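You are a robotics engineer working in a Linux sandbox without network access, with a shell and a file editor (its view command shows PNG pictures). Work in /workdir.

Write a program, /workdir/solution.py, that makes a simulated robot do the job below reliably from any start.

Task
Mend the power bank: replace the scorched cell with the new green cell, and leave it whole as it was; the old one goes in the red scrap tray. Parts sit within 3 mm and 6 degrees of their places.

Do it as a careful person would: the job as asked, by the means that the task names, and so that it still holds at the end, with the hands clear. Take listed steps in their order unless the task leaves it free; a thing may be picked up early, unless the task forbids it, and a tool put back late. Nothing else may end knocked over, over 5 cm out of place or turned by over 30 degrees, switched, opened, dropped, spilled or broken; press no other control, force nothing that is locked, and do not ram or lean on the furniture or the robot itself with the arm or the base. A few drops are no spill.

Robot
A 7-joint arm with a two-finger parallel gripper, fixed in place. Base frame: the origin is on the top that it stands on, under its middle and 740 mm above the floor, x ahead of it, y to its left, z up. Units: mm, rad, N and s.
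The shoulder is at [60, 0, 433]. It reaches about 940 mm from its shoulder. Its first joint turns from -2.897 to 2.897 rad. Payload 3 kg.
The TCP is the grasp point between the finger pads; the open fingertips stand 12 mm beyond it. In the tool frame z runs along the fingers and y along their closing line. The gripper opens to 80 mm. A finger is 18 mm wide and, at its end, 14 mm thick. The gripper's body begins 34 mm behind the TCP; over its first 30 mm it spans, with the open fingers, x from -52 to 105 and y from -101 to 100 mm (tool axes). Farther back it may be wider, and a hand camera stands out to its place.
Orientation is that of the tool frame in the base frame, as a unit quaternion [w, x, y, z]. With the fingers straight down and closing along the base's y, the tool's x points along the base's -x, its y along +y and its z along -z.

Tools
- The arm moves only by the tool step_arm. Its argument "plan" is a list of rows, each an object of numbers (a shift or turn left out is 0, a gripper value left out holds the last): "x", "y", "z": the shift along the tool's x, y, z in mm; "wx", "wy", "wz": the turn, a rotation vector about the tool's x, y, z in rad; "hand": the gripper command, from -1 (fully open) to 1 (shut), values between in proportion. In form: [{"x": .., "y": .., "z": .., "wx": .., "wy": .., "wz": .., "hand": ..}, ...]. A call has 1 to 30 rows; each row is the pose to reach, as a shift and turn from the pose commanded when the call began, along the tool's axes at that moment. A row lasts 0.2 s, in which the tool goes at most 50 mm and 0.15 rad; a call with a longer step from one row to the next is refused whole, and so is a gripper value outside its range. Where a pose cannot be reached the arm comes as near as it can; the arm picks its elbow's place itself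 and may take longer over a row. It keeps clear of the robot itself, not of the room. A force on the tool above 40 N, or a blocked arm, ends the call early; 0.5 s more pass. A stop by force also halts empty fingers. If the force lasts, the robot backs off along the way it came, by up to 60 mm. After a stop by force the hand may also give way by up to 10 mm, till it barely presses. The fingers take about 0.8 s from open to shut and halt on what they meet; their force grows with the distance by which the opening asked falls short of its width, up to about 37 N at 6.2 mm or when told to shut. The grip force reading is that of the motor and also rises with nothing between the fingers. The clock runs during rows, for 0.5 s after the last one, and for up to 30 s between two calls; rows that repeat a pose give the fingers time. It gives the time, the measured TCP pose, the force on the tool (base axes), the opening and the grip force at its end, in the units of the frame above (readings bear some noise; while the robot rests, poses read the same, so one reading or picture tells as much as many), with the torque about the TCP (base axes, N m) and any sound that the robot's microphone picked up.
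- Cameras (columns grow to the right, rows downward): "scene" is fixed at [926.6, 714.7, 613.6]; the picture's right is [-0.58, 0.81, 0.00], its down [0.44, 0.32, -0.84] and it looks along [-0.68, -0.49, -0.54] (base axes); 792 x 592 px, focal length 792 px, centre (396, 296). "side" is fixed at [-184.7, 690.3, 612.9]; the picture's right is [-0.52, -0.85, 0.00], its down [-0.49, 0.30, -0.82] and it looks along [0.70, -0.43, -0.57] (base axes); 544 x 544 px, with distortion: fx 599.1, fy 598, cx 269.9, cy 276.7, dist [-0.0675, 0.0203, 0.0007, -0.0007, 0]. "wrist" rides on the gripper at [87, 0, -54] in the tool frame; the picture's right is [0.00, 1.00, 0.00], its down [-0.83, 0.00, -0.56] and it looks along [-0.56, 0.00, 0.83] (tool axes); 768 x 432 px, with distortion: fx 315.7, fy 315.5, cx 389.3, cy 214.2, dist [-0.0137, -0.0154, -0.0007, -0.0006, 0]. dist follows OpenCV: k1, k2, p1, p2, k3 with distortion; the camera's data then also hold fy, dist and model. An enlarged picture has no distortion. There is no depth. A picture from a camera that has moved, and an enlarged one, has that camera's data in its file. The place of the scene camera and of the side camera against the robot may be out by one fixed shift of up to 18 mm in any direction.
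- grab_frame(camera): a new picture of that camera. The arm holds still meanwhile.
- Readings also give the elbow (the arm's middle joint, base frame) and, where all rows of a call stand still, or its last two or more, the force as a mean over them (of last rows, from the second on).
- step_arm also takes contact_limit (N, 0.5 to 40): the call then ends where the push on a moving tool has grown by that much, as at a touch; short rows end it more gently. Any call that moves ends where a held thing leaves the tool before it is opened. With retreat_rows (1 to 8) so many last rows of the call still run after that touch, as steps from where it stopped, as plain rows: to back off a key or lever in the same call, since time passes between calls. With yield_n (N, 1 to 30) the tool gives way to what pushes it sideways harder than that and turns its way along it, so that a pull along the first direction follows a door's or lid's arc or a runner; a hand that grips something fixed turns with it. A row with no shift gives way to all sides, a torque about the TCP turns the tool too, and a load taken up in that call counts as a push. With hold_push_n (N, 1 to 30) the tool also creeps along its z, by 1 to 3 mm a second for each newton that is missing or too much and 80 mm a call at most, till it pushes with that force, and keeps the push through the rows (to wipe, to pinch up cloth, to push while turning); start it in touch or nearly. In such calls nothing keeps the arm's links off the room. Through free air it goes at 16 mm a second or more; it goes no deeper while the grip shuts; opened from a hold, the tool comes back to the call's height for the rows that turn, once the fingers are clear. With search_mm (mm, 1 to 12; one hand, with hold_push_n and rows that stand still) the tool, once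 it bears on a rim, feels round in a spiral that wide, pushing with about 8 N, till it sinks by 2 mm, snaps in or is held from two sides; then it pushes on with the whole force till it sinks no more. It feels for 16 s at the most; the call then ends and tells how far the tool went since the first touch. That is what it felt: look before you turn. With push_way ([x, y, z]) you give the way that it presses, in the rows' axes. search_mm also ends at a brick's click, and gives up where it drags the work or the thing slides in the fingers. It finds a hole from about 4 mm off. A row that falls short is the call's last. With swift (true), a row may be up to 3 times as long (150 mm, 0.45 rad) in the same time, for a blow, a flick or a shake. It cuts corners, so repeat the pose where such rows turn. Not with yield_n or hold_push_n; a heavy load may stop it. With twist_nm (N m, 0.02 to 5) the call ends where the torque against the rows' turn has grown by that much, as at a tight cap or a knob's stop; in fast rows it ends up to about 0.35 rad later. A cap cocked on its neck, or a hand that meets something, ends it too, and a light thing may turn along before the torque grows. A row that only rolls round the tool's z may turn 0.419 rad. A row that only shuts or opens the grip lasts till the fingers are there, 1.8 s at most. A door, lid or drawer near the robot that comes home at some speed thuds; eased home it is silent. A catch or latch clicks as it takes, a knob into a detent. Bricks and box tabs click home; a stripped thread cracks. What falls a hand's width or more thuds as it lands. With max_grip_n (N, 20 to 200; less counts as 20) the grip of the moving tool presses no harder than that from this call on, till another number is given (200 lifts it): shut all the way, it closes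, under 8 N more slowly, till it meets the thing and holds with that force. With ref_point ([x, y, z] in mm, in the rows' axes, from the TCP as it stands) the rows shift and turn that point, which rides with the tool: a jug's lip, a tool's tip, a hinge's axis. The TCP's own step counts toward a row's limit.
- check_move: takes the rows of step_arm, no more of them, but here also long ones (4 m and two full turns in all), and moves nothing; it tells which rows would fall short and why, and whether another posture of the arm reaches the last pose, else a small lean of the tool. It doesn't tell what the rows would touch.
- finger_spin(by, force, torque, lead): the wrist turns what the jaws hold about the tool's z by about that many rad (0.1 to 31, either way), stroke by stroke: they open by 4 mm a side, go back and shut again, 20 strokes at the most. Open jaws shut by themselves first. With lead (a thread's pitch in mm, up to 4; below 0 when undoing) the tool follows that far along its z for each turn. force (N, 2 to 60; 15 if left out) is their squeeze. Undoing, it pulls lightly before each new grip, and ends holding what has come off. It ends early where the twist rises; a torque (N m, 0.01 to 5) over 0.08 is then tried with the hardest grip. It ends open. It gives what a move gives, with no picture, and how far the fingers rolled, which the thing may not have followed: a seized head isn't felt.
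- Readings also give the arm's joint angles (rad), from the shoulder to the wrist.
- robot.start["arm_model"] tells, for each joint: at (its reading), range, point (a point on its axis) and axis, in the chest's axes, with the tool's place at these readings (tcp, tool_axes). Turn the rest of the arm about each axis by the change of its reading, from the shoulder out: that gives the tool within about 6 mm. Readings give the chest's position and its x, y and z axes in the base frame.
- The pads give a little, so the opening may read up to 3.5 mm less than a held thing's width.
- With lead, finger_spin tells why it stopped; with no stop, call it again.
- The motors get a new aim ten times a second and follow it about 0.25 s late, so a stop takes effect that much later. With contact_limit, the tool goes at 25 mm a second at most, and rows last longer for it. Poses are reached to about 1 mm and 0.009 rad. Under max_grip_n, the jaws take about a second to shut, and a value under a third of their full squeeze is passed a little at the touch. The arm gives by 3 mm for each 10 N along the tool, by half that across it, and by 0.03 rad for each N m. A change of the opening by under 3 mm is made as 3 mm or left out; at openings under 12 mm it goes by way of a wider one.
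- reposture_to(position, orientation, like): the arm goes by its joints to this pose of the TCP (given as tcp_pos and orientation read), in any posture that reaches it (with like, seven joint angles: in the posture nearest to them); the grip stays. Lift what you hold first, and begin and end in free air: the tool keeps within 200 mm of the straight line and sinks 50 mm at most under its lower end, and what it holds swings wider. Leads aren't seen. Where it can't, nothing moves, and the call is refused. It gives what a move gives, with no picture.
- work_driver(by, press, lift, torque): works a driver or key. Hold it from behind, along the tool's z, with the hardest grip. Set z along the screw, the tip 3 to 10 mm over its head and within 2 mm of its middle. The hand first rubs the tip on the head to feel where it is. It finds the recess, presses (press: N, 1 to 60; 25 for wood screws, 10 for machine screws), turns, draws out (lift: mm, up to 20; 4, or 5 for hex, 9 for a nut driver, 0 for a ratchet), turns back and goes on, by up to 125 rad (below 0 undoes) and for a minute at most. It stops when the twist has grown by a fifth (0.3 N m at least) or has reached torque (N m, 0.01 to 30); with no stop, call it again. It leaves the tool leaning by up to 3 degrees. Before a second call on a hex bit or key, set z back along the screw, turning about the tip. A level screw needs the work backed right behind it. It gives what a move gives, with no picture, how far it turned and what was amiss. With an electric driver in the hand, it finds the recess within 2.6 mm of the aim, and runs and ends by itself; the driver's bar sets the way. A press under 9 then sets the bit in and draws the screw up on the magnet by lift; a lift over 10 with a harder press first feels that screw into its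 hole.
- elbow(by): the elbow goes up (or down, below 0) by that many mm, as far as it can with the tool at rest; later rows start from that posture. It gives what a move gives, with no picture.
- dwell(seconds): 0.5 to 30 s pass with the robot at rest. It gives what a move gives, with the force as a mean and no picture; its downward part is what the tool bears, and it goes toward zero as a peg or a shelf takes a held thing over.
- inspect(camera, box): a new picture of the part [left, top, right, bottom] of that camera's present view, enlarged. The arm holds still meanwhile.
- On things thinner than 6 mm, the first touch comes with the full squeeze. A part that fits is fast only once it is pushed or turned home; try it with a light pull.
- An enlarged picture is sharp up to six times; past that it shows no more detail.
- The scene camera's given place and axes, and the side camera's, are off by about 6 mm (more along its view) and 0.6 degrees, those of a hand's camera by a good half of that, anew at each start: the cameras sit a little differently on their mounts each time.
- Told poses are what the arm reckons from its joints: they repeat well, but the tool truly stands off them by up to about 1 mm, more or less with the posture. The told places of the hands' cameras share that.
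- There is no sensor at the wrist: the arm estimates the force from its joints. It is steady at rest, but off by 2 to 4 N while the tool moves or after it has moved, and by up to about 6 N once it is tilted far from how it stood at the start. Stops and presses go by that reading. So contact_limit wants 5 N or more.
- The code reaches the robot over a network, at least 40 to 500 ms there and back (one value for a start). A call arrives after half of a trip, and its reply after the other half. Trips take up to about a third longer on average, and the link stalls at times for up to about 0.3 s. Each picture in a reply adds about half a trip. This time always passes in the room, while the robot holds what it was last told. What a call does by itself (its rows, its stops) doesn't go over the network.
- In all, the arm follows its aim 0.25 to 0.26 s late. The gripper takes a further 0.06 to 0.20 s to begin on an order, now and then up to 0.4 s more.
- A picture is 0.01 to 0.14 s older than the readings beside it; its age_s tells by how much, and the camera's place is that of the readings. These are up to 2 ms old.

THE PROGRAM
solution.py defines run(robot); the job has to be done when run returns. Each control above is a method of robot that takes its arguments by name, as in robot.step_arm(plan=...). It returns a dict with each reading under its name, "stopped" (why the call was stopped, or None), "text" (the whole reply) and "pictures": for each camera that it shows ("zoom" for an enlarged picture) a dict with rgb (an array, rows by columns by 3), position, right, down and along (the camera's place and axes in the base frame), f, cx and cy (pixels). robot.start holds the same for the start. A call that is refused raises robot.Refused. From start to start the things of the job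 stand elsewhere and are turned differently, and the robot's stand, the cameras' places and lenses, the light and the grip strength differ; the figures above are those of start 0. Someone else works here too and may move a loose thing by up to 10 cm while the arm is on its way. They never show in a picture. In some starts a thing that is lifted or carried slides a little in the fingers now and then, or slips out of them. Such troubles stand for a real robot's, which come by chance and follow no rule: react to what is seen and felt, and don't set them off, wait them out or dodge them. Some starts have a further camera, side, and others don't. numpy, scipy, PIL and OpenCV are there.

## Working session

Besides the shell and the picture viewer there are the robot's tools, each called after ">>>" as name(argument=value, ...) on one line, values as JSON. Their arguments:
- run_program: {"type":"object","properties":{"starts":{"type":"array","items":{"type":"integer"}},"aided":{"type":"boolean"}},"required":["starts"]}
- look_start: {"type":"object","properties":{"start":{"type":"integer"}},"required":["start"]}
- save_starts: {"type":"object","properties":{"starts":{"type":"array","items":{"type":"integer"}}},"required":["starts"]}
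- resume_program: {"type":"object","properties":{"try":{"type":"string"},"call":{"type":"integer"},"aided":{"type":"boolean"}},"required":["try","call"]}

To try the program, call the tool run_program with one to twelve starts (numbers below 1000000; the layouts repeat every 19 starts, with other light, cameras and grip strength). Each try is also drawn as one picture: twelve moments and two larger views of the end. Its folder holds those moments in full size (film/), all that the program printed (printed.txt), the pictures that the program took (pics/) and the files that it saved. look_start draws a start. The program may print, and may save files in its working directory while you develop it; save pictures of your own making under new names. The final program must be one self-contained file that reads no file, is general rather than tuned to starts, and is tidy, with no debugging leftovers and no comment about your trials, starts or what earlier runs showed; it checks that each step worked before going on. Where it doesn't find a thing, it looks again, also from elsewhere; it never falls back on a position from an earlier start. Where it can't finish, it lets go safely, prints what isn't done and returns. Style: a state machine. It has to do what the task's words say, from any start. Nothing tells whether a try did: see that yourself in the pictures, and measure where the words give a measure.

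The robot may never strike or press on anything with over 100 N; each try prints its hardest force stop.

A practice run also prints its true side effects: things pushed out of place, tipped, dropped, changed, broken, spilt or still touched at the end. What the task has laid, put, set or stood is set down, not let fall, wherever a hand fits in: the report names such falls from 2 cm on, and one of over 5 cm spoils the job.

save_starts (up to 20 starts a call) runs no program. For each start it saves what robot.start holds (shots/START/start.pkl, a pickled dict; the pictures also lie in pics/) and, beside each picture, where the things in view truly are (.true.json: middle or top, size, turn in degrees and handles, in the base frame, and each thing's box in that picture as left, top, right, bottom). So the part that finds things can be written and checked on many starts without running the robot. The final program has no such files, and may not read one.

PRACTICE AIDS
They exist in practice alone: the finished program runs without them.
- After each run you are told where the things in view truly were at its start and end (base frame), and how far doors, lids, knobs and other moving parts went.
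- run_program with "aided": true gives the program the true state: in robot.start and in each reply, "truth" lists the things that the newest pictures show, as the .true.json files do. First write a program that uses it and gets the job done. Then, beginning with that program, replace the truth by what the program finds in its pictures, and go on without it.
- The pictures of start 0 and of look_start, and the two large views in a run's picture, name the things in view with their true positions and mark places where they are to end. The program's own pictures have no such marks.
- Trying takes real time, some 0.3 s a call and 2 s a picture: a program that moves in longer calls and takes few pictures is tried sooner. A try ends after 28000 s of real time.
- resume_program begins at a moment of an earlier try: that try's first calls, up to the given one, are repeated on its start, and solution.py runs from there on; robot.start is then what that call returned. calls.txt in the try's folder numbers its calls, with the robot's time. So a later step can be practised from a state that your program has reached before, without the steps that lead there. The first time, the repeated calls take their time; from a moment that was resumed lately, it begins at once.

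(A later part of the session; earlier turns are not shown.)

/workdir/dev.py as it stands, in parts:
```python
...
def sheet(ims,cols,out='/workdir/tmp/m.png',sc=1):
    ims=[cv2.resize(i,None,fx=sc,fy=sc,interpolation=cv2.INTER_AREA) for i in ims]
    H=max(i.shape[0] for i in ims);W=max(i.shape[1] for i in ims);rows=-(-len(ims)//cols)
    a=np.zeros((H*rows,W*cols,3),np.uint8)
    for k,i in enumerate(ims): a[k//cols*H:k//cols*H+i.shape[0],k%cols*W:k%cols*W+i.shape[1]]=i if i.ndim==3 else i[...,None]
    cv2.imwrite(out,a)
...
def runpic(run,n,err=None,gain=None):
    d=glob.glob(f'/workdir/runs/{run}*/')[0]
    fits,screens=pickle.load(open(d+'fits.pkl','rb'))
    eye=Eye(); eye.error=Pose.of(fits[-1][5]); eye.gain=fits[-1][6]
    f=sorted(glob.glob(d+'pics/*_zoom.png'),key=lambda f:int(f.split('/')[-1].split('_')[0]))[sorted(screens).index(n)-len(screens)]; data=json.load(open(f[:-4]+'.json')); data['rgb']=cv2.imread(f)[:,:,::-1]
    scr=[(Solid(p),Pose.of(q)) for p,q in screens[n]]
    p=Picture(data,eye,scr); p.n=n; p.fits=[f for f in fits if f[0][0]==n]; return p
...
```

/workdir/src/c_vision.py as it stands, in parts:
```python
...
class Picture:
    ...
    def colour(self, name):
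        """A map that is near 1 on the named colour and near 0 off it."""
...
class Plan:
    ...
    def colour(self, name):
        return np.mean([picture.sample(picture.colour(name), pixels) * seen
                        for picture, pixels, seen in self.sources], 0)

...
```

>>> run_program(starts=[0,1], aided=true)

```text
start 0: the program ran to its end; ended at 483 s after 394 calls; force stops 0; side effects: none; picture: runs/023_start0/film.png
truly, at the start (base frame, mm): green cell middle [235.0, 282.0, 15.0], turned 173.0 degrees; power bank lid middle [475.0, 280.0, 49.0], turned -180.0 degrees; red scrap tray top [290.0, 365.0, 10.0], turned -180.0 degrees; scrap tray middle [290.0, 365.0, 19.0], turned -180.0 degrees; clamped power bank middle [475.0, 280.0, 29.0], turned -180.0 degrees
truly, at the end (base frame, mm): green cell middle [491.0, 264.0, 45.0], turned -180.0 degrees; green cell middle [491.0, 295.0, 45.0], turned 180.0 degrees; cell strap middle [463.0, 348.0, 14.0], turned 90.0 degrees; power bank lid middle [642.0, 304.0, 20.0], turned 180.0 degrees; scorched cell middle [290.0, 366.0, 19.0], turned -180.0 degrees; red scrap tray top [290.0, 365.0, 10.0], turned 180.0 degrees; clamped power bank middle [475.0, 280.0, 29.0], turned -180.0 degrees; blue job board middle [475.0, 265.0, 9.0], turned 180.0 degrees; scrap tray middle [290.0, 365.0, 19.0], turned 180.0 degrees; power bank leaflet middle [397.0, -27.0, 133.0], turned 171.0 degrees
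While taking off the strap: the strap has left the fingers.
While putting the scorched cell in the scrap tray: the scorched cell has left the fingers.
While putting in the new cell: the new cell has left the fingers.
While putting in the new cell: the fingers missed the new cell.
While putting the strap back: there is no way to grip the strap.
While putting the strap back: there is no way to grip the strap.
While putting the strap back: there is no way to grip the strap.
While putting the strap back: the strap is not where it was expected.
While putting the strap back: there is no way to grip the strap.
While putting the strap back: the strap has left the fingers.
While putting the strap back: there is no way to grip the strap.
While putting the strap back: there is no way to grip the strap.
While putting the strap back: the strap has to be gripped anew.
While putting the strap back: there is no way to grip the strap.
While putting the strap back: there is no way to grip the strap.
While putting the strap back: there is no way to grip the strap.
While putting the strap back: there is no way to grip the strap.
While putting the strap back: there is no way to grip the strap.
Not done: putting the strap back; putting the lid back; checking the result

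start 1: the program ran to its end; ended at 1401 s after 931 calls; force stops 0; side effects: pb cell old on the floor; pb cell old was dropped, not set down; picture: runs/023_start1/film.png
truly, at the start (base frame, mm): green cell middle [293.0, -49.0, 15.0], turned -162.0 degrees; power bank lid middle [499.0, -173.0, 49.0], turned 135.0 degrees; red scrap tray top [428.0, 18.0, 10.0], turned 135.0 degrees; scrap tray middle [428.0, 18.0, 19.0], turned 135.0 degrees; clamped power bank middle [499.0, -173.0, 29.0], turned 135.0 degrees; blue job board middle [488.0, -184.0, 9.0], turned 135.0 degrees
truly, at the end (base frame, mm): green cell middle [499.0, -195.0, 45.0], turned 135.0 degrees; green cell middle [293.0, -49.0, 15.0], turned -162.0 degrees; cell strap middle [414.0, -106.0, 14.0], turned -45.0 degrees; power bank lid middle [635.0, -275.0, 20.0], turned 135.0 degrees; red scrap tray top [428.0, 18.0, 10.0], turned 135.0 degrees; scrap tray middle [428.0, 18.0, 19.0], turned 135.0 degrees; clamped power bank middle [498.0, -173.0, 29.0], turned 135.0 degrees; blue job board middle [488.0, -184.0, 9.0], turned 135.0 degrees; power bank leaflet middle [329.0, -427.0, 133.0], turned 129.0 degrees
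While taking off the lid: the lid has left the fingers.
While taking off the strap: the strap has left the fingers.
While taking off the strap: the strap has left the fingers.
While putting the scorched cell in the scrap tray: the scorched cell has left the fingers.
While putting the scorched cell in the scrap tray: the scorched cell is not to be found.
While putting the scorched cell in the scrap tray: the scorched cell is not to be found.
While putting the scorched cell in the scrap tray: the scorched cell is not to be found.
While putting the scorched cell in the scrap tray: the scorched cell is not to be found.
While putting the scorched cell in the scrap tray: the scorched cell is not to be found.
While putting the scorched cell in the scrap tray: the scorched cell is not to be found.
While putting the scorched cell in the scrap tray: the scorched cell is not to be found.
While putting the scorched cell in the scrap tray: the scorched cell is not to be found.
While putting the scorched cell in the scrap tray: the scorched cell is not to be found.
While putting the scorched cell in the scrap tray: the scorched cell is not to be found.
While putting the scorched cell in the scrap tray: the scorched cell is not to be found.
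While putting the scorched cell in the scrap tray: the scorched cell is not to be found.
While putting the scorched cell in the scrap tray: the scorched cell is not to be found.
Not done: putting the scorched cell in the scrap tray; putting in the new cell; putting the strap back; putting the lid back; checking the result
```

```bash
cd /workdir && awk '/DROP strap/{f=1} f' runs/023_start0/log.txt | grep -v "   step" | cut -c1-170 | awk '/SCRAP_OLD/&&!g{g=1;s=1} /FIT_STRAP/{s=0} !s' | head -150
```

```text
[76] DROP strap row 4 of 9
[76] SETBACK the strap has left the fingers
[76]  back_off
[77] REMOVE_STRAP
[77]  find strap
[77]  study strap
[80]    TRUTH {'cell strap': ([373.0, 275.0, 14.0], 3.0, 180)}
[80]   fit orange [80] [-109.1, -14.6, 74.33, 0.15, -0.07, 2.89] sup 0.32
[84]   fit orange [81, 84] [-101.58, -4.78, 13.46, -5.54, -0.09, 2.81] sup 1.00
[84]   fit orange [81, 84] [-93.37, -4.7, 5.46, -0.5, 80.4, 2.29] sup 0.50
[84]   fit orange [81, 84] [-109.02, -5.54, 5.43, -49.76, -88.95, 52.85] sup 0.50
[84]   fit orange [81, 84] [-101.55, -5.39, 7.07, -174.6, -0.26, -177.22] sup 0.72
[84]   fit orange [81, 84] [-101.58, -4.79, 13.46, -5.44, -0.12, 2.81] sup 1.00
[84]   fit orange [81, 84] [-101.58, -4.78, 13.48, -5.6, -0.07, 2.81] sup 1.00
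[84]   found strap [-101.58, -4.78, 13.46, -5.54, -0.09, 2.81]
[84]  find_bank
[87]   fit not blue [87] [0.04, -0.68, 0.0, 0.0, 0.0, 0.04] sup 1.00
[87]  find strap
[87]  study strap
[90]   fit orange [90] [-101.79, -4.78, 13.55, -4.1, -0.16, 2.96] sup 1.00
[94]   fit orange [91, 94] [-101.55, -5.16, 12.36, -0.26, 5.51, 2.88] sup 0.70
[94]   fit orange [91, 94] [-93.92, -4.8, 5.49, -1.81, 83.76, 0.97] sup 0.35
[94]   fit orange [91, 94] [-106.47, -5.33, 13.52, -0.57, -62.01, 3.39] sup 0.48
[94]   fit orange [91, 94] [-101.81, -5.17, 5.6, 179.97, -0.69, -177.06] sup 0.51
[94]   fit orange [91, 94] [-101.67, -5.82, 13.91, 7.8, -1.43, 2.56] sup 0.62
[94]   fit orange [91, 94] [-101.71, -4.48, 14.32, -8.6, 0.89, 2.81] sup 0.64
[94]   fit orange [91, 94] [-101.74, -4.52, 14.27, -8.42, -0.83, 3.16] sup 0.66
[94]   fit orange [91, 94] [-99.46, -4.6, 16.24, -0.19, 41.32, 2.79] sup 0.36
[94]   fit orange [91, 94] [-109.0, -4.32, 18.63, 0.48, -84.42, 2.49] sup 0.38
[94]   fit orange [91, 94] [-101.4, 2.02, 6.36, -170.92, 9.75, -174.93] sup 0.24
[94]   fit orange [91, 94] [-101.85, -1.61, 14.76, 8.36, 0.69, 2.97] sup 0.31
[94]   fit orange [91, 94] [-101.71, -4.48, 14.34, -8.7, 0.71, 2.86] sup 0.65
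[94]   fit orange [91, 94] [-102.69, 19.81, 16.71, 12.89, 4.31, 3.11] sup 0.20
[94]   fit orange [91, 94] [-95.31, 22.03, 5.23, -3.43, 84.14, -0.31] sup 0.11
[94]   fit orange [91, 94] [-110.25, 20.61, 18.72, 4.12, -84.56, -1.34] sup 0.27
[94]   fit orange [91, 94] [-101.95, 12.24, 4.9, -179.7, 11.21, -176.84] sup 0.24
[94]   fit orange [91, 94] [-102.62, 14.67, 17.02, 17.34, 3.07, 3.66] sup 0.20
[94]   fit orange [91, 94] [-102.79, 21.07, 15.95, -2.58, -3.58, 2.0] sup 0.22
[94]   fit orange [91, 94] [-100.78, -19.82, 16.71, -0.74, 0.22, 2.98] sup 0.30
[94]   fit orange [91, 94] [-98.13, -20.75, 26.01, -15.17, 48.96, -8.26] sup 0.22
[94]   fit orange [91, 94] [-109.45, -22.75, 21.22, -56.95, -82.91, 56.54] sup 0.31
[94]   fit orange [91, 94] [-100.01, -23.22, 9.94, -178.92, 7.66, -177.01] sup 0.26
[94]   fit orange [91, 94] [-100.73, -20.58, 16.56, 0.18, -1.03, 3.23] sup 0.30
[94]   fit orange [91, 94] [-101.07, -15.21, 16.76, -15.02, -2.15, 4.06] sup 0.31
[94]   found strap [-101.55, -5.16, 12.36, -0.26, 5.51, 2.88]
[241] FIT_STRAP
[241]  find strap
[241]  study strap
[244]   fit orange [244] [-101.66, -4.59, 12.5, -0.07, 2.06, 2.89] sup 0.93
[248]   fit orange [245, 248] [-101.77, -4.71, 11.53, 0.4, -7.0, 2.85] sup 0.78
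[248]   fit orange [245, 248] [-93.51, -4.44, 5.74, -6.85, 82.27, -4.25] sup 0.38
[248]   fit orange [245, 248] [-103.61, -5.32, 13.32, 8.78, -38.31, -2.69] sup 0.70
[248]   fit orange [245, 248] [-100.65, -4.84, 6.38, -175.84, 12.33, -176.05] sup 0.68
[248]   fit orange [245, 248] [-101.86, -4.69, 11.41, 0.39, -8.38, 2.83] sup 0.78
[248]   fit orange [245, 248] [-101.59, -4.24, 14.05, -6.77, -0.78, 2.99] sup 0.77
[248]   fit orange [245, 248] [-101.6, -4.29, 14.19, -6.68, -1.61, 2.96] sup 0.77
[248]   fit orange [245, 248] [-95.69, -19.97, 25.35, 150.08, 79.86, 153.72] sup 0.21
[248]   fit orange [245, 248] [-106.45, -12.69, 17.69, -0.03, -69.11, 3.05] sup 0.34
[248]   fit orange [245, 248] [-99.73, -21.57, 7.91, -178.93, 11.87, -176.75] sup 0.29
[248]   fit orange [245, 248] [-101.44, -7.97, 13.43, 7.84, -3.17, 2.48] sup 0.44
[248]   fit orange [245, 248] [-101.6, -9.29, 17.59, -23.14, 1.32, 0.41] sup 0.41
[248]   found strap [-101.77, -4.71, 11.53, 0.4, -7.0, 2.85]
[248]  take strap
[248]  approach strap
[248] SETBACK there is no way to grip the strap
[248]  back_off
[249] FIT_STRAP
[249]  find strap
[249]  study strap
[252]   fit orange [252] [-101.75, -4.85, 12.46, 0.36, -4.66, 2.88] sup 1.00
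[256]   fit orange [253, 256] [-101.39, -5.03, 12.17, -0.21, 4.84, 2.93] sup 0.66
[256]   fit orange [253, 256] [-93.69, -4.61, 5.41, -3.25, 83.25, -0.5] sup 0.33
[256]   fit orange [253, 256] [-106.24, -5.08, 13.28, -1.14, -61.92, 3.84] sup 0.48
[256]   fit orange [253, 256] [-101.62, -5.07, 5.48, -179.82, -0.74, -177.09] sup 0.52
[256]   fit orange [253, 256] [-101.49, -5.7, 13.72, 7.3, -1.97, 2.49] sup 0.65
[256]   fit orange [253, 256] [-101.56, -4.35, 14.07, -8.29, -1.09, 3.1] sup 0.66
[256]   fit orange [253, 256] [-101.38, -5.52, 13.52, 5.32, 3.76, 3.09] sup 0.58
[256]   fit orange [253, 256] [-99.06, -3.78, 21.89, 10.83, 46.21, 10.71] sup 0.18
[256]   fit orange [253, 256] [-109.04, -2.83, 18.7, -5.12, -85.58, 7.79] sup 0.37
[256]   fit orange [253, 256] [-101.29, 3.54, 4.82, -179.7, 10.54, -176.91] sup 0.20
[256]   fit orange [253, 256] [-101.67, -0.73, 14.89, 9.13, 2.48, 3.26] sup 0.32
[256]   fit orange [253, 256] [-101.55, -4.32, 14.18, -8.57, -0.59, 3.02] sup 0.66
[256]   fit orange [253, 256] [-102.37, 14.39, 16.66, 0.85, -0.21, 2.97] sup 0.28
[256]   fit orange [253, 256] [-95.32, 22.43, 5.66, -1.66, 82.53, 1.81] sup 0.11
[256]   fit orange [253, 256] [-110.07, 20.83, 18.46, -1.22, -85.0, 3.68] sup 0.19
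[256]   fit orange [253, 256] [-101.73, 12.47, 4.77, -179.81, 11.46, -176.85] sup 0.22
[256]   fit orange [253, 256] [-102.36, 13.51, 16.6, 15.46, 2.92, 3.29] sup 0.19
[256]   fit orange [253, 256] [-102.81, 20.76, 15.86, -1.7, -6.55, 2.61] sup 0.19
[256]   fit orange [253, 256] [-100.95, -16.17, 16.66, -0.36, -0.46, 2.86] sup 0.32
[256]   fit orange [253, 256] [-95.35, -19.67, 22.29, -5.74, 77.93, 11.11] sup 0.12
[256]   fit orange [253, 256] [-109.32, -22.53, 21.18, -59.16, -82.75, 58.75] sup 0.31
[256]   fit orange [253, 256] [-100.14, -19.62, 5.08, 167.02, 9.82, 179.93] sup 0.31
[256]   fit orange [253, 256] [-100.93, -15.67, 16.53, 0.39, -0.56, 3.01] sup 0.33
[256]   fit orange [253, 256] [-100.94, -15.45, 16.82, -14.68, -2.61, 3.81] sup 0.29
[256]   found strap [-101.39, -5.03, 12.17, -0.21, 4.84, 2.93]
[256]  take strap
[256]  approach strap
[256] SETBACK there is no way to grip the strap
[256]  back_off
[257] FIT_STRAP
[257]  find strap
[257]  study strap
[260]   fit orange [260] [-101.39, -4.88, 12.48, -0.18, 2.09, 2.85] sup 0.94
[264]   fit orange [261, 264] [-101.49, -4.5, 14.21, -6.78, -0.68, 3.01] sup 0.77
[264]   fit orange [261, 264] [-93.49, -4.73, 5.98, -8.52, 82.95, -5.91] sup 0.36
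[264]   fit orange [261, 264] [-103.52, -5.55, 13.37, 7.54, -37.94, -1.89] sup 0.68
[264]   fit orange [261, 264] [-101.1, -5.21, 7.7, -173.32, 3.65, -176.75] sup 0.61
[264]   fit orange [261, 264] [-101.74, -5.04, 11.78, 0.17, -7.13, 2.88] sup 0.69
[264]   fit orange [261, 264] [-101.51, -4.48, 14.2, -6.82, -1.13, 3.08] sup 0.77
[264]   fit orange [261, 264] [-101.49, -4.53, 14.31, -6.75, -0.64, 2.99] sup 0.76
[264]   fit orange [261, 264] [-97.88, -20.38, 32.44, -5.98, 56.17, -2.08] sup 0.13
[264]   fit orange [261, 264] [-106.33, -13.43, 18.12, 0.87, -69.02, 2.27] sup 0.32
[264]   fit orange [261, 264] [-99.63, -21.57, 8.04, 179.9, 11.75, -176.78] sup 0.29
[264]   fit orange [261, 264] [-101.34, -8.35, 13.78, 7.9, -2.88, 2.47] sup 0.46
[264]   fit orange [261, 264] [-101.54, -9.16, 19.11, -26.03, 2.6, -0.25] sup 0.34
[264]   found strap [-101.49, -4.5, 14.21, -6.78, -0.68, 3.01]
[264]  take strap
[264]  approach strap
[264] SETBACK there is no way to grip the strap
[264]  back_off
[265] FIT_STRAP
[265]  find strap
[265]  study strap
[268]   fit orange [268] [-101.61, -4.85, 13.92, -5.45, -1.05, 3.07] sup 1.00
[272]   fit orange [269, 272] [-99.86, -5.14, 13.41, -0.27, 24.29, 2.78] sup 0.81
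[272]   fit orange [269, 272] [-93.67, -4.89, 5.44, -1.57, 84.19, 1.31] sup 0.34
[272]   fit orange [269, 272] [-106.08, -5.28, 13.49, -0.82, -60.46, 3.61] sup 0.49
[272]   fit orange [269, 272] [-101.59, -5.22, 5.65, -179.88, -0.64, -177.05] sup 0.51
[272]   fit orange [269, 272] [-101.46, -5.76, 14.06, 7.43, -0.56, 2.75] sup 0.66
[272]   fit orange [269, 272] [-101.51, -4.55, 14.23, -8.4, 0.14, 2.99] sup 0.60
[272]   found strap [-99.86, -5.14, 13.41, -0.27, 24.29, 2.78]
[272]  take strap
[272]  approach strap
[274]   grip [-5.88  0.    4.26  0.    2.73  0.  ] [47.   56.    3.32]
[274]  confirm strap
[275]   fit orange [275, 269, 272] [-99.92, -5.13, 13.62, 0.04, 22.98, 2.94] sup 0.39
[275] SETBACK the strap is not where it was expected
[275]  back_off
[276] FIT_STRAP
[276]  find strap
[276]  study strap
[279]   fit orange [279] [-99.55, -4.74, 12.92, 0.14, 26.35, 3.06] sup 0.85
[283]   fit orange [280, 283] [-101.55, -4.55, 13.68, -6.43, -1.12, 3.15] sup 0.74
[283]   fit orange [280, 283] [-93.69, -4.88, 5.62, -16.24, 85.15, -13.71] sup 0.37
[283]   fit orange [280, 283] [-106.68, -5.48, 18.12, -0.59, -67.89, 3.44] sup 0.37
[283]   fit orange [280, 283] [-101.37, -5.23, 7.24, -173.83, 1.42, -176.82] sup 0.60
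[283]   fit orange [280, 283] [-101.76, -5.0, 11.86, -0.52, -4.78, 2.87] sup 0.63
[283]   fit orange [280, 283] [-101.55, -4.54, 13.68, -6.47, -0.93, 3.14] sup 0.75
[283]   fit orange [280, 283] [-101.55, -4.55, 13.7, -6.43, -0.93, 3.14] sup 0.74
[283]   fit orange [280, 283] [-97.4, -20.7, 31.51, -5.05, 57.37, -1.27] sup 0.14
```

```bash
cd /workdir && grep -B8 -A14 "DROP scorched" runs/023_start1/log.txt | cut -c1-190;  grep -A3 "DROP\|found" runs/023_start1/log.txt | grep "DROP\|found\|TRUTH" | cut -c1-190 | head -30
```

```text
[206]    step 8  t 212.2 [520.4, -167.7, 64.7] F [0.3, 0.5, -1.5] T [-0.16, 0.09, 0.06] w 17.0 
[207]    step 2  t 213.2 [520.8, -167.5, 74.7] F [1.0, -0.4, -1.7] T [0.03, 0.16, 0.05] w 17.0 
[207]  measure_hold
[208]    TRUTH {'scorched cell': ([522.0, -172.0, 67.0], 135.0, 5)}
[208]   fit brown [208] [15.26, 16.8, 66.46, 0.09, -0.13, -0.04] sup 0.72
[208]   hold [-2.41 -0.35  9.7 ] [ 0.   -0.04 -0.07]
[208]   offset [ 0.   -1.12  1.49] side 15.55
[208]  carry
[210] DROP scorched cell row 2 of 13
[210]    step 13  t 216.2 [501.0, -102.0, 79.4] F [0.3, 0.5, -0.8] T [-0.04, 0.09, 0.13] w 0.0 ['heard: thud']
[210] SETBACK the scorched cell has left the fingers
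[210]  back_off
[211]    step 2  t 217.2 [502.3, -101.3, 84.5] F [0.1, 0.5, -1.2] T [-0.06, 0.03, 0.1] w 0.0 
[211] SCRAP_OLD_CELL
[211]  find scrap tray
[211]  study scrap tray
[213]    step 8  t 219.4 [450.3, -5.4, 103.6] F [-0.3, 1.3, -0.4] T [-0.08, -0.09, 0.14] w 0.0 
[214]   fit red [214] [-185.39, 84.54, 5.62, -0.43, -0.47, 0.0] sup 0.99
[214]   found scrap tray [-185.39, 84.54, 6.0, 0.0, 0.0, 0.0]
[214]  tray_is_filled
[214]   tray_is_filled -> False
[214]  find scorched cell
[214]  study scorched cell
[32]   found lid [0.12, 0.1, 63.0, 0.0, 0.0, -0.03]
[48] DROP lid row 0 of 10
[55]   found lid [-0.24, -0.01, 64.39, 0.0, 0.0, -0.29]
[99] DROP strap row 1 of 9
[117]   found strap [6.34, 0.42, 59.2, 0.05, 1.58, 0.36]
[127]   found strap [6.26, 0.34, 59.86, -0.28, 1.52, 0.33]
[141] DROP strap row 1 of 8
[149]   found strap [-27.81, 0.03, 47.93, -8.09, 0.62, -5.05]
[159]   found strap [-29.01, 0.04, 47.71, -8.17, -6.18, -1.38]
[190]   found scrap tray [-185.22, 84.96, 6.0, 0.0, 0.0, -0.0]
[210] DROP scorched cell row 2 of 13
[214]   found scrap tray [-185.39, 84.54, 6.0, 0.0, 0.0, 0.0]
[266] SETBACK the scorched cell is not to be found
[269]   found scrap tray [-185.09, 84.4, 6.0, 0.0, 0.0, -0.02]
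[321] SETBACK the scorched cell is not to be found
[324]   found scrap tray [-185.01, 84.54, 6.0, 0.0, 0.0, -0.04]
[376] SETBACK the scorched cell is not to be found
[379]   found scrap tray [-185.2, 84.47, 6.0, 0.0, 0.0, -0.0]
[431] SETBACK the scorched cell is not to be found
[434]   found scrap tray [-184.93, 84.35, 6.0, 0.0, 0.0, -0.0]
[486] SETBACK the scorched cell is not to be found
[489]   found scrap tray [-185.19, 84.25, 6.0, 0.0, 0.0, -0.02]
[541] SETBACK the scorched cell is not to be found
[544]   found scrap tray [-185.17, 84.56, 6.0, 0.0, 0.0, -0.02]
[596] SETBACK the scorched cell is not to be found
[599]   found scrap tray [-185.07, 84.35, 6.0, 0.0, 0.0, -0.06]
[651] SETBACK the scorched cell is not to be found
[654]   found scrap tray [-185.11, 84.25, 6.0, 0.0, 0.0, -0.06]
[706] SETBACK the scorched cell is not to be found
[709]   found scrap tray [-184.96, 84.17, 6.0, 0.0, 0.0, -0.04]
```

```bash
cd /workdir && python3 - <<'EOF'
exec(open('/workdir/dev.py').read())
ims=[]
for n in (90,94,244,248,275,84):
    p=runpic('023_start0',n)
    f=p.fits[0] if p.fits else None
    im=np.clip(p.raw,0,255).astype(np.uint8)[:,:,::-1].copy()
    o=p.colour('orange'); ys,xs=np.nonzero(o>.6); cx,cy=int(np.median(xs)),int(np.median(ys))
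    h=int(max(50,(xs.size**.5)*1.3))
    crop=im[max(cy-h,0):cy+h,max(cx-h,0):cx+h]
    ims.append(cv2.resize(crop,(480,480),interpolation=cv2.INTER_CUBIC))
sheet(ims,3)
EOF
```

```text
(no output)
```

View /workdir/tmp/m.png

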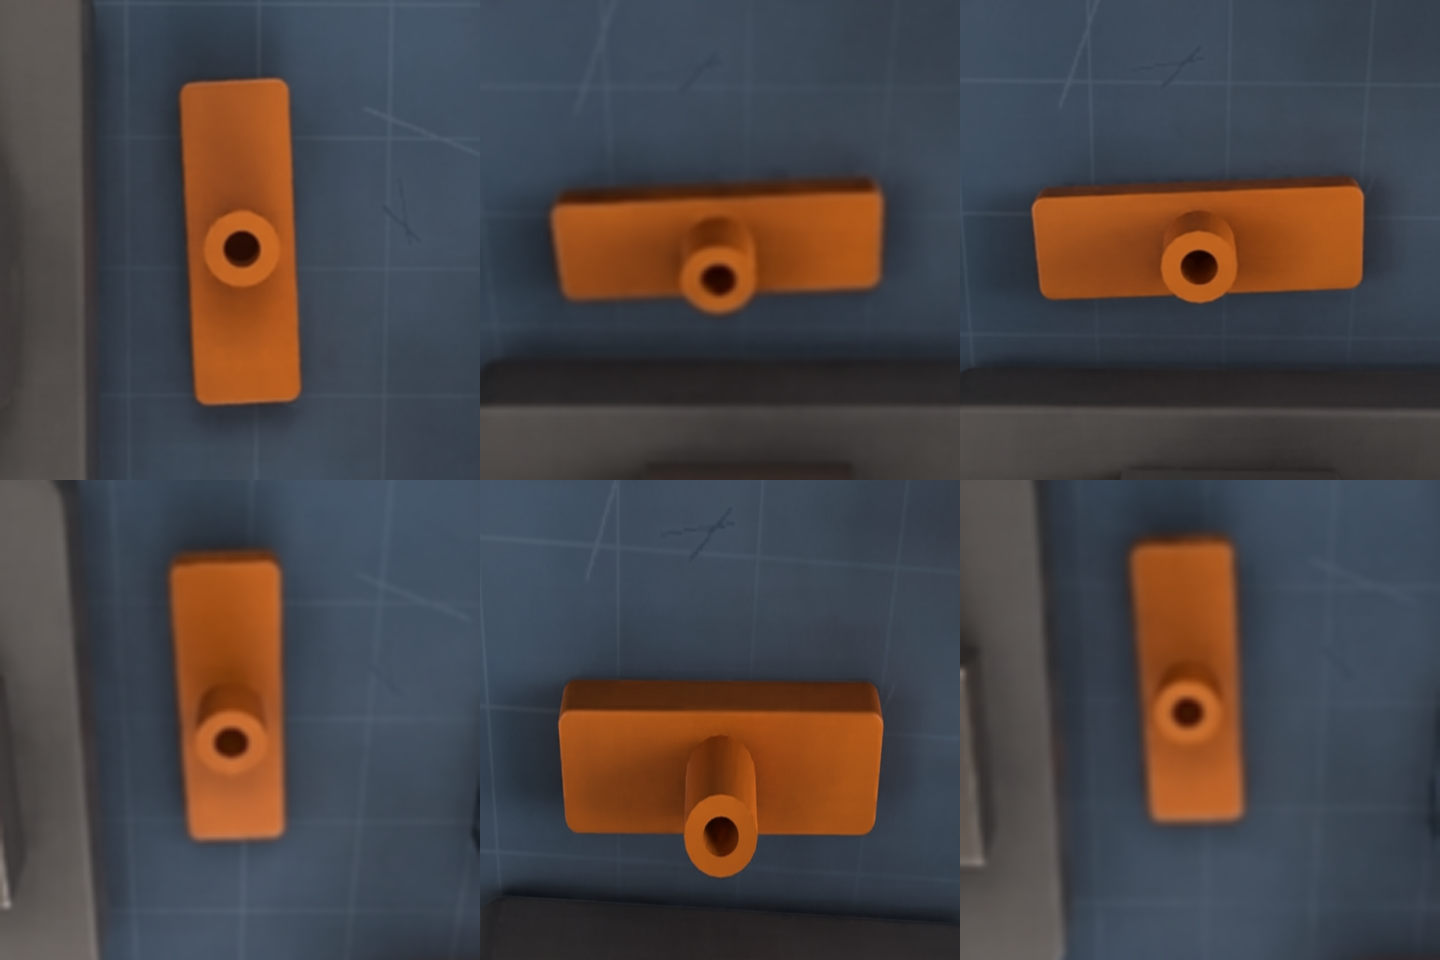

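```bash
cd /workdir && wc -l src/*.py devtail.py && cat build.sh drops.sh && cat src/a_core.py src/b_shapes.py
```

```text
   93 src/a_core.py
   96 src/b_shapes.py
  289 src/c_vision.py
  189 src/d_arm.py
  265 src/e_bench.py
  613 src/f_job.py
   87 devtail.py
 1632 total
#!/bin/bash
cd /workdir; cat src/[a-y]_*.py > solution.py; [ "$1" = final ] || cat devtail.py >> solution.py; python3 -m py_compile solution.py && wc -l solution.py
#!/bin/bash
# usage: drops.sh '{"lid":2}' hazard salt
cd /workdir; ./build.sh; echo "DROPS = $1; HAZARD = $2; SALT = $3" >> solution.py
"""Mend the power bank: swap its scorched cell for the new green one.

Lengths are in mm, angles in rad, forces in N. The bank frame has its origin
on the table under the middle of the lid, x away from the USB end and z up.
"""
import re
from collections import Counter, namedtuple
from contextlib import suppress
from itertools import product

import cv2
import numpy as np
from scipy.spatial import ConvexHull
from scipy.spatial.transform import Rotation

UP = np.array([0.0, 0.0, 1.0])


# ---------------------------------------------------------------- rigid poses

class Pose:
    """A rigid transform. `a @ b` chains poses, `a @ points` moves points."""

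    def __init__(self, p=(0, 0, 0), R=None):
        self.p = np.array(p, float)
        self.R = np.eye(3) if R is None else np.array(R, float)

    @classmethod
    def of(cls, six):
        """The pose of a shift followed by a rotation vector."""
        return cls(six[:3], cv2.Rodrigues(np.array(six[3:6], float))[0])

    def __matmul__(self, other):
        if isinstance(other, Pose):
            return Pose(self.R @ other.p + self.p, self.R @ other.R)
        return np.asarray(other, float) @ self.R.T + self.p

    def __add__(self, shift):
        return Pose(self.p + shift, self.R)

    @property
    def inverse(self):
        return Pose(-self.R.T @ self.p, self.R.T)

    @property
    def six(self):
        return np.r_[self.p, Rotation.from_matrix(self.R).as_rotvec()]

    @property
    def yaw(self):
        return np.arctan2(self.R[1, 0], self.R[0, 0])

    @property
    def tilt(self):
        return np.arccos(np.clip(self.R[2, 2], -1, 1))

    def at_height(self, z):
        return Pose([self.p[0], self.p[1], z], self.R)


def turn(x=0.0, y=0.0, z=0.0):
    return Pose.of([0, 0, 0, x, y, z])


def flat(x, y, z, yaw=0.0):
    return Pose.of([x, y, z, 0, 0, yaw])


def wrap(angle, period=2 * np.pi):
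    return (angle + period / 2) % period - period / 2


def unit(v):
    return v / np.linalg.norm(v, axis=-1, keepdims=True)


def span(a, b):
    """The level distance between two points."""
    return float(np.hypot(a[0] - b[0], a[1] - b[1]))


def box_points(low, high, spacing=10.0):
    axes = [np.linspace(a, b, int((b - a) / spacing) + 2) for a, b in zip(low, high)]
    return np.stack(np.meshgrid(*axes), -1).reshape(-1, 3)


def cheapest_first(options):
    """The choices of (cost, choice) pairs."""
    return [choice for _, choice in sorted(options, key=lambda option: option[0])]


HAND_DOWN = turn(y=np.pi)       # fingers down, the hand camera looking along +x
HALF_TURN = turn(z=np.pi)


# --------------------------------------------------------------------- shapes

class Solid:
    """A convex piece of a thing, and the colour by which its outline shows.

    A `faint` one shows only against the thing's other pieces.
    """

    def __init__(self, points, colour=None, faint=False):
        self.points = np.array(points, float)
        self.colour = colour
        self.faint = faint
        self.faces = np.unique(ConvexHull(self.points).equations.round(4), axis=0)

    def hides(self, eye, points):
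        """Which sight lines from the eye to the points pass through it."""
        start = self.faces[:, :3] @ eye + self.faces[:, 3] + 0.25
        slope = (points - eye) @ self.faces[:, :3].T
        with np.errstate(divide="ignore", invalid="ignore"):
            cross = -start / slope
        enter = np.where(slope < 0, cross, 0).max(1)
        leave = np.where(slope >= 0, cross, 1).min(1)
        return enter < np.minimum(leave, 1)


def ring(length, width, radius, z, steps=6):
    """Points round a level rectangle with rounded corners."""
    points = []
    for k, (sx, sy) in enumerate([(1, 1), (-1, 1), (-1, -1), (1, -1)]):
        for a in (k + np.linspace(0, 1, steps)) * np.pi / 2:
            points.append([sx * (length / 2 - radius) + radius * np.cos(a),
                           sy * (width / 2 - radius) + radius * np.sin(a), z])
    return points


def block(length, width, bottom, top, radius, bevel=0.0):
    """Points of a block with rounded corners and a rounded upper edge."""
    points = ring(length, width, radius, bottom)
    for a in np.linspace(0, np.pi / 2, 5 if bevel else 1):
        inset = bevel * (1 - np.cos(a))
        points += ring(length - 2 * inset, width - 2 * inset, max(radius - inset, 0.05),
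                       top - bevel * (1 - np.sin(a)))
    return points


def rod(x0, x1, radius):
    """Points of a cylinder along x."""
    return [[x, radius * np.cos(a), radius * np.sin(a)]
            for x in (x0, x1) for a in np.arange(32) * np.pi / 16]


def cell_shape(colour):
    return [Solid(rod(-21.5, 31.8, 9.15), colour),
            Solid(rod(-31.1, -21.5, 9.22) + rod(-32, -31.1, 8.35), "red"),
            Solid(rod(31.8, 32.6, 9.1), "not " + colour, faint=True)]


class Part:
    """A movable thing: its shape, how it may lie and be gripped, and where it was last seen."""

    def __init__(self, name, shape, grips=(), toppled=(), home=None):
        self.name = name
        self.shape = shape
        self.grips = sorted(grips, key=lambda grip: grip.cost)
        self.postures = [Pose(), *toppled]
        self.home = home                # its place in the bank frame
        self.grip = None                # the one that is known to serve there
        self.width = 0.0                # between the fingers
        self.points = np.concatenate([solid.points for solid in shape])
        self.low, self.high = self.points.min(0), self.points.max(0)
        self.middle = (self.low + self.high) / 2
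        self.pose = None
        self.views = []                 # the pictures that the pose was taken from

    def resting(self, pose, level):
        """The pose shifted up or down till the part stands on the level."""
        return pose + UP * (level - (pose @ self.points)[:, 2].min())


# The lid and the strap have their origin in the middle of their top, a cell in
# its middle with the red plus end toward -x, the tray in the middle of its foot.
LID = [Solid(block(114, 59.1, -27.1, 0, 3.9, 2.2), "white")]
STRAP = [Solid(block(15.7, 47.7, -6, 0, 1.8, 0.5), "orange"),
         Solid(ring(10.4, 10.4, 5.2, -6, 9) + ring(10.4, 10.4, 5.2, -15.7, 9), "orange")]
TRAY = [Solid(ring(115.3, 70.5, 8.6, 24.3) + ring(112, 67, 5, 0), "red")]
SCRAP = [Solid(rod(-21.5, 32.6, 9.15), "not red")]     # a cell as it shows in the tray
MAT = 6.0                               # top of the blue board, in the bank frame
LID_HOME = Pose([0, 0, 63.0])
STRAP_HOME = Pose([31.3, 0, 60.5])
SEATS = [Pose([16.0, side * 15.55, 44.4]) for side in (1, -1)]
VISE = [Solid(block(159.3, 89.5, MAT, 20.5, 5.6), "not blue"), Solid(block(146, 40, 21, 35, 1))]
CLOSED_BANK = VISE + [Solid(LID_HOME @ LID[0].points, "white"), Solid(block(115, 60, 21, 35.5, 3))]
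OPEN_BANK = VISE + [Solid(block(116, 61, 21, 42, 3)),
                    Solid(Pose([16, 0, 0]) @ block(68, 55, 42, 55, 1))]
```

```bash
cd /workdir && cat src/c_vision.py
```

```text
# --------------------------------------------------------------------- vision

MAT_COLOUR = np.array([69.0, 92.0, 122.0])      # in neutral light


class Eye:
    """What has been learnt about a camera: its misplacement and colour cast."""

    def __init__(self):
        self.error = Pose()
        self.gain = np.ones(3)


class Picture:
    """One picture, taken as that of a pinhole camera."""

    def __init__(self, data, eye, screens=()):
        self.eye = eye
        self.screens = screens      # solids in the way, each with its pose
        self.raw = cv2.GaussianBlur(data["rgb"].astype(np.float32), (0, 0), 0.8)
        self.size = np.array(self.raw.shape[1::-1])
        self.focal = float(data["f"])
        self.centre = np.array([data["cx"], data["cy"]], float)
        u, _, vt = np.linalg.svd(np.c_[data["right"], data["down"], data["along"]])
        self.told = Pose(data["position"], u @ vt)
        self.develop()

    def develop(self):
        gain = self.eye.gain.astype(np.float32)
        self.rgb = np.minimum(self.raw * gain, 255 * gain.min())
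        self.maps = {}

    def balance(self):
        """Learn the camera's colour cast, taking the bluest patches for the board."""
        patches = cv2.resize(self.raw, None, fx=1 / 8, fy=1 / 8, interpolation=cv2.INTER_AREA)
        blueness = (patches[..., 2] - patches[..., 0]) / (patches.sum(2) + 40)
        mat = np.median(patches[blueness >= np.percentile(blueness, 92)], 0)
        self.eye.gain = MAT_COLOUR / np.maximum(mat, 10)
        self.develop()
        return self

    @property
    def camera(self):
        return self.told @ self.eye.error

    def project(self, points, camera=None):
        local = (camera or self.camera).inverse @ points
        return self.centre + self.focal * local[..., :2] / np.maximum(local[..., 2:], 1)

    def on_level(self, pixels, z):
        """Where the sight lines of the pixels meet the level z."""
        xy = (np.asarray(pixels, float) - self.centre) / self.focal
        rays = np.concatenate([xy, np.ones_like(xy[..., :1])], -1) @ self.camera.R.T
        return self.camera.p + rays * (z - self.camera.p[2]) / np.minimum(rays[..., 2:], -1e-3)

    def colour(self, name):
        """A map that is near 1 on the named colour and near 0 off it."""
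        if name.startswith("not "):
            return 1 - self.colour(name[4:])
        if name not in self.maps:
            total = self.rgb.sum(2) + 40
            r, g, b = (self.rgb[..., k] / total for k in range(3))
            self.maps[name] = np.clip(COLOURS[name](r, g, b, total), 0, 1).astype(np.float32)
        return self.maps[name]

    def sample(self, image, pixels):
        pixels = np.atleast_2d(pixels).astype(np.float32)
        grid = pixels if pixels.ndim == 3 else pixels[None]
        values = cv2.remap(image, grid[..., 0], grid[..., 1], cv2.INTER_LINEAR,
                           borderMode=cv2.BORDER_REPLICATE)
        return values if pixels.ndim == 3 else values[0]

    def shows(self, points, own=()):
        """Which points are in the picture, and not behind the hand or its load."""
        pixels = self.project(points)
        seen = ((pixels >= 2) & (pixels < self.size - 3)).all(-1)
        for solid, pose in self.screens:
            if solid not in own:
                back = pose.inverse
                seen &= ~solid.hides(back @ self.camera.p, back @ points)
        return seen


COLOURS = {
    "blue": lambda r, g, b, total: (b - r) / 0.2,
    "green": lambda r, g, b, total: (g - np.maximum(r, b)) / 0.16,
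    "red": lambda r, g, b, total: (r - g - np.maximum(g - b, 0)) / 0.25,
    "orange": lambda r, g, b, total: np.minimum(r - g, 1.5 * (g - b)) / 0.2,
    "brown": lambda r, g, b, total: np.minimum(r - b, 3 * (g - b)) / 0.2,
    "white": lambda r, g, b, total: np.log(total / 150) / 1.7 * np.clip(
        1.3 - 6 * np.maximum(np.abs(r - b), np.abs(g - (r + b) / 2)), 0, 1),
}


def outline(picture, shape, pose, spacing=1.5):
    """Visible points of a shape's outline: (solid, own points, pixel normals)."""
    eye = pose.inverse @ picture.camera.p
    for solid in shape:
        if solid.colour is None:
            continue
        pixels = picture.project(pose @ solid.points).astype(np.float32)
        order = cv2.convexHull(pixels, returnPoints=False)[:, 0]
        order = np.r_[order, order[0]]
        corners = solid.points[order]
        along = np.r_[0, np.cumsum(np.linalg.norm(np.diff(corners, axis=0), axis=1) + 1e-6)]
        marks = np.arange(spacing / 2, along[-1], spacing)
        points = np.stack([np.interp(marks, along, corners[:, k]) for k in range(3)], 1)
        sides = np.diff(pixels[order], axis=0)[np.searchsorted(along, marks) - 1]
        normals = unit(sides[:, ::-1] * [1, -1] + 1e-9)
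        seen = picture.shows(pose @ points, shape)
        others = [other for other in shape if other is not solid]
        for other in others:
            seen &= ~other.hides(eye, points)
        if solid.faint:
            seen &= np.any([other.hides(eye, 2 * points - eye) for other in others], 0)
        if seen.any():
            yield solid, points[seen], normals[seen]


Edges = namedtuple("Edges", "picture points pixels normals scale found")
Fit = namedtuple("Fit", "pose support")


def find_edges(picture, shape, pose, reach):
    """Look across the outline, `reach` to each side, for where the colour ends."""
    for solid, points, normals in outline(picture, shape, pose):
        world = pose @ points
        scale = picture.focal / (picture.camera.inverse @ world)[:, 2]
        rows = np.arange(len(points))

        def across(image, middles, steps):
            return picture.sample(image, middles[:, None] + steps[:, None] * normals[:, None])

        count = np.ceil(reach * scale.mean()) + 1
        steps = np.arange(-count - 2, count + 3)
        values = across(picture.colour(solid.colour), picture.project(world), steps)
        drop = (values[:, :-4] + values[:, 1:-3] - values[:, 3:-1] - values[:, 4:]) / 2
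        best = np.argmax(drop * (1 - 0.5 * (steps[2:-2] / count) ** 2), 1)
        found = drop[rows, best] > 0.1
        pixels = picture.project(world) + steps[best + 2, None] * normals

        # A colour map spreads into dark surroundings; the plain picture doesn't.
        rgb = across(picture.rgb, pixels, np.arange(-4.0, 5.0))
        profile = np.einsum("nsc,nc->ns", rgb, rgb[:, :2].sum(1) - rgb[:, -2:].sum(1))
        slope = profile[:, :-2] - profile[:, 2:]
        best = 1 + np.argmax(slope[:, 1:-1], 1)
        a, b, c = (slope[rows, best + k] for k in (-1, 0, 1))
        shift = best - 3 + np.clip((a - c) / np.minimum(2 * (a - 2 * b + c), -1e-6), -1, 1)
        pixels += shift[:, None] * normals
        found &= ((pixels > 2) & (pixels < picture.size - 3)).all(1)
        yield Edges(picture, points, pixels, normals, scale, found)


def edge_errors(edges, pose):
    """How far each edge that was found lies off the outline."""
    return np.concatenate([np.zeros(0)] + [
        (((e.picture.project(pose @ e.points) - e.pixels) * e.normals).sum(1) / e.scale)[e.found]
        for e in edges])


def fit_shape(pictures, shape, guess, freedom, reach=6.0):
    """Fit a shape's outline to pictures.

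    `freedom` tells how far the pose may be off the guess along and about its
    own axes; six more numbers do the same for the camera's error, which is then
    fitted along with it. The support is the share of the outline that is borne
    out, in the picture where that is least.
    """
    free = np.flatnonzero(freedom)
    spread = np.array(freedom, float)[free]
    eye = pictures[0].eye
    error = eye.error

    def moved(v):
        change = np.zeros(12)
        change[free] = v * spread
        eye.error = error @ Pose.of(change[6:])
        return guess @ Pose.of(change[:6])

    v = np.zeros(len(free))
    for width in reach * np.array([1, 1, 0.6, 0.35, 0.2, 0, 0]):
        width = max(width, 1.0)
        edges = [e for p in pictures for e in find_edges(p, shape, moved(v), width)]
        for _ in range(3):
            errors = edge_errors(edges, moved(v))
            slopes = np.stack([edge_errors(edges, moved(v + 1e-3 * d)) - errors
                               for d in np.eye(len(v))], 1) / 1e-3
            weights = 1 / (errors ** 2 + (width / 4) ** 2) / (1 + (errors / width * 2) ** 4) / 4
            v -= np.linalg.solve(slopes.T @ (slopes * weights[:, None]) + np.eye(len(v)),
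                                 slopes.T @ (errors * weights) + v)
    return Fit(moved(v), min(support(p, shape, moved(v)) for p in pictures))


def support(picture, shape, pose):
    """The share of the outline along which the picture has the right edge."""
    edges = list(find_edges(picture, shape, pose, 1.5))
    total = sum(len(e.points) for e in edges)
    if total < 20:
        return 0.0
    slack = 0.45 + 1 / edges[0].scale.mean()
    return float((np.abs(edge_errors(edges, pose)) < slack).sum() / total)


def has_colours(picture, shape, pose):
    """Whether each piece of the shape shows its colour well inside its outline."""
    for solid in shape:
        if solid.colour and not solid.faint:
            points = pose @ (0.6 * solid.points + 0.4 * solid.points.mean(0))
            values = picture.sample(picture.colour(solid.colour), picture.project(points))
            if np.percentile(values, 75) < 0.4:
                return False
    return True


class Plan:
    """Pictures redrawn as seen from straight above, for things at one level."""

    def __init__(self, pictures, frame, half_size, level, pitch):
        self.frame, self.pitch = frame, pitch
        xs, ys = np.meshgrid(*(np.arange(-half, half, pitch) for half in half_size))
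        self.points = frame.at_height(level) @ np.dstack([xs, ys, 0 * xs])
        self.sources = [(picture, picture.project(self.points),
                         picture.shows(self.points.reshape(-1, 3)).reshape(xs.shape))
                        for picture in pictures]

    def colour(self, name):
        return np.mean([picture.sample(picture.colour(name), pixels) * seen
                        for picture, pixels, seen in self.sources], 0)

    def stamp(self, points, radius):
        """The footprint of level points, as a mask round the origin."""
        mask = np.zeros((2 * radius + 1, 2 * radius + 1), np.uint8)
        hull = cv2.convexHull(np.round((points[:, :2] / self.pitch + radius) * 8).astype(np.int32))
        return cv2.fillConvexPoly(mask, hull, 1, shift=3).astype(np.float32)

    def spot(self, shape, allowed, count=4):
        """Likely level poses of a shape as (score, pose), the best first."""
        solids = [solid for solid in shape if solid.colour and not solid.faint]
        rim = max(2, int(round(8 / self.pitch)))
        extent = max(np.hypot(*solid.points[:, :2].T).max() for solid in solids)
        radius = int(extent / self.pitch) + rim + 1
        maps = {solid.colour: self.colour(solid.colour) for solid in solids}
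        disc = cv2.getStructuringElement(cv2.MORPH_ELLIPSE, (2 * rim + 1, 2 * rim + 1))
        yaws = np.arange(0, np.pi * len(maps), np.pi / 18)
        scores = []
        for yaw in yaws:
            score = 0
            for name, image in maps.items():
                body = np.max([self.stamp(turn(z=yaw) @ solid.points, radius)
                               for solid in solids if solid.colour == name], 0)
                border = cv2.dilate(body, disc) - body
                weight = 1 if name == solids[0].colour else 0.25
                score += weight * cv2.filter2D(image, -1, body / body.sum() - border / border.sum(),
                                               borderType=cv2.BORDER_CONSTANT)
            scores.append(score)
        best, which = np.max(scores, 0) * allowed, np.argmax(scores, 0)
        found = []
        for _ in range(count):
            peak = np.unravel_index(np.argmax(best), best.shape)
            if best[peak] < 0.25:
                break
            pose = flat(*self.points[peak], self.frame.yaw + yaws[which[peak]])
            found.append((float(best[peak]), pose))
            best[np.linalg.norm(self.points - self.points[peak], axis=2) < 0.45 * extent] = 0
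        return found


def spot_closed_bank(picture):
    """Rough poses of white lids that have the blue board all round them."""
    plan = Plan([picture], flat(300, 0, 0), (650, 850), LID_HOME.p[2] - 8, 4.0)
    blue = (plan.colour("blue") > 0.4).astype(np.float32)
    surround = np.zeros((71, 71), np.float32)
    cv2.circle(surround, (35, 35), 29, 1.0, 10)
    allowed = cv2.filter2D(blue, -1, surround / surround.sum()) > 0.45
    return [pose.at_height(LID_HOME.p[2]) for _, pose in plan.spot(LID, allowed)]


def face_lid(picture, pose):
    """The lid's pose turned so that its print lies toward +x, or None if unclear."""
    ink = []
    for way in (Pose(), HALF_TURN):
        patch = (pose @ way) @ box_points((13, -14, 0), (30, 14, 0), 0.7)
        grey = picture.sample(picture.raw, picture.project(patch)).sum(1)
        ink.append(1 - np.percentile(grey, 6) / np.percentile(grey, 50))
    if max(ink) < 0.03 + 1.5 * min(ink):
        return None
    return pose if ink[0] > ink[1] else pose @ HALF_TURN
```

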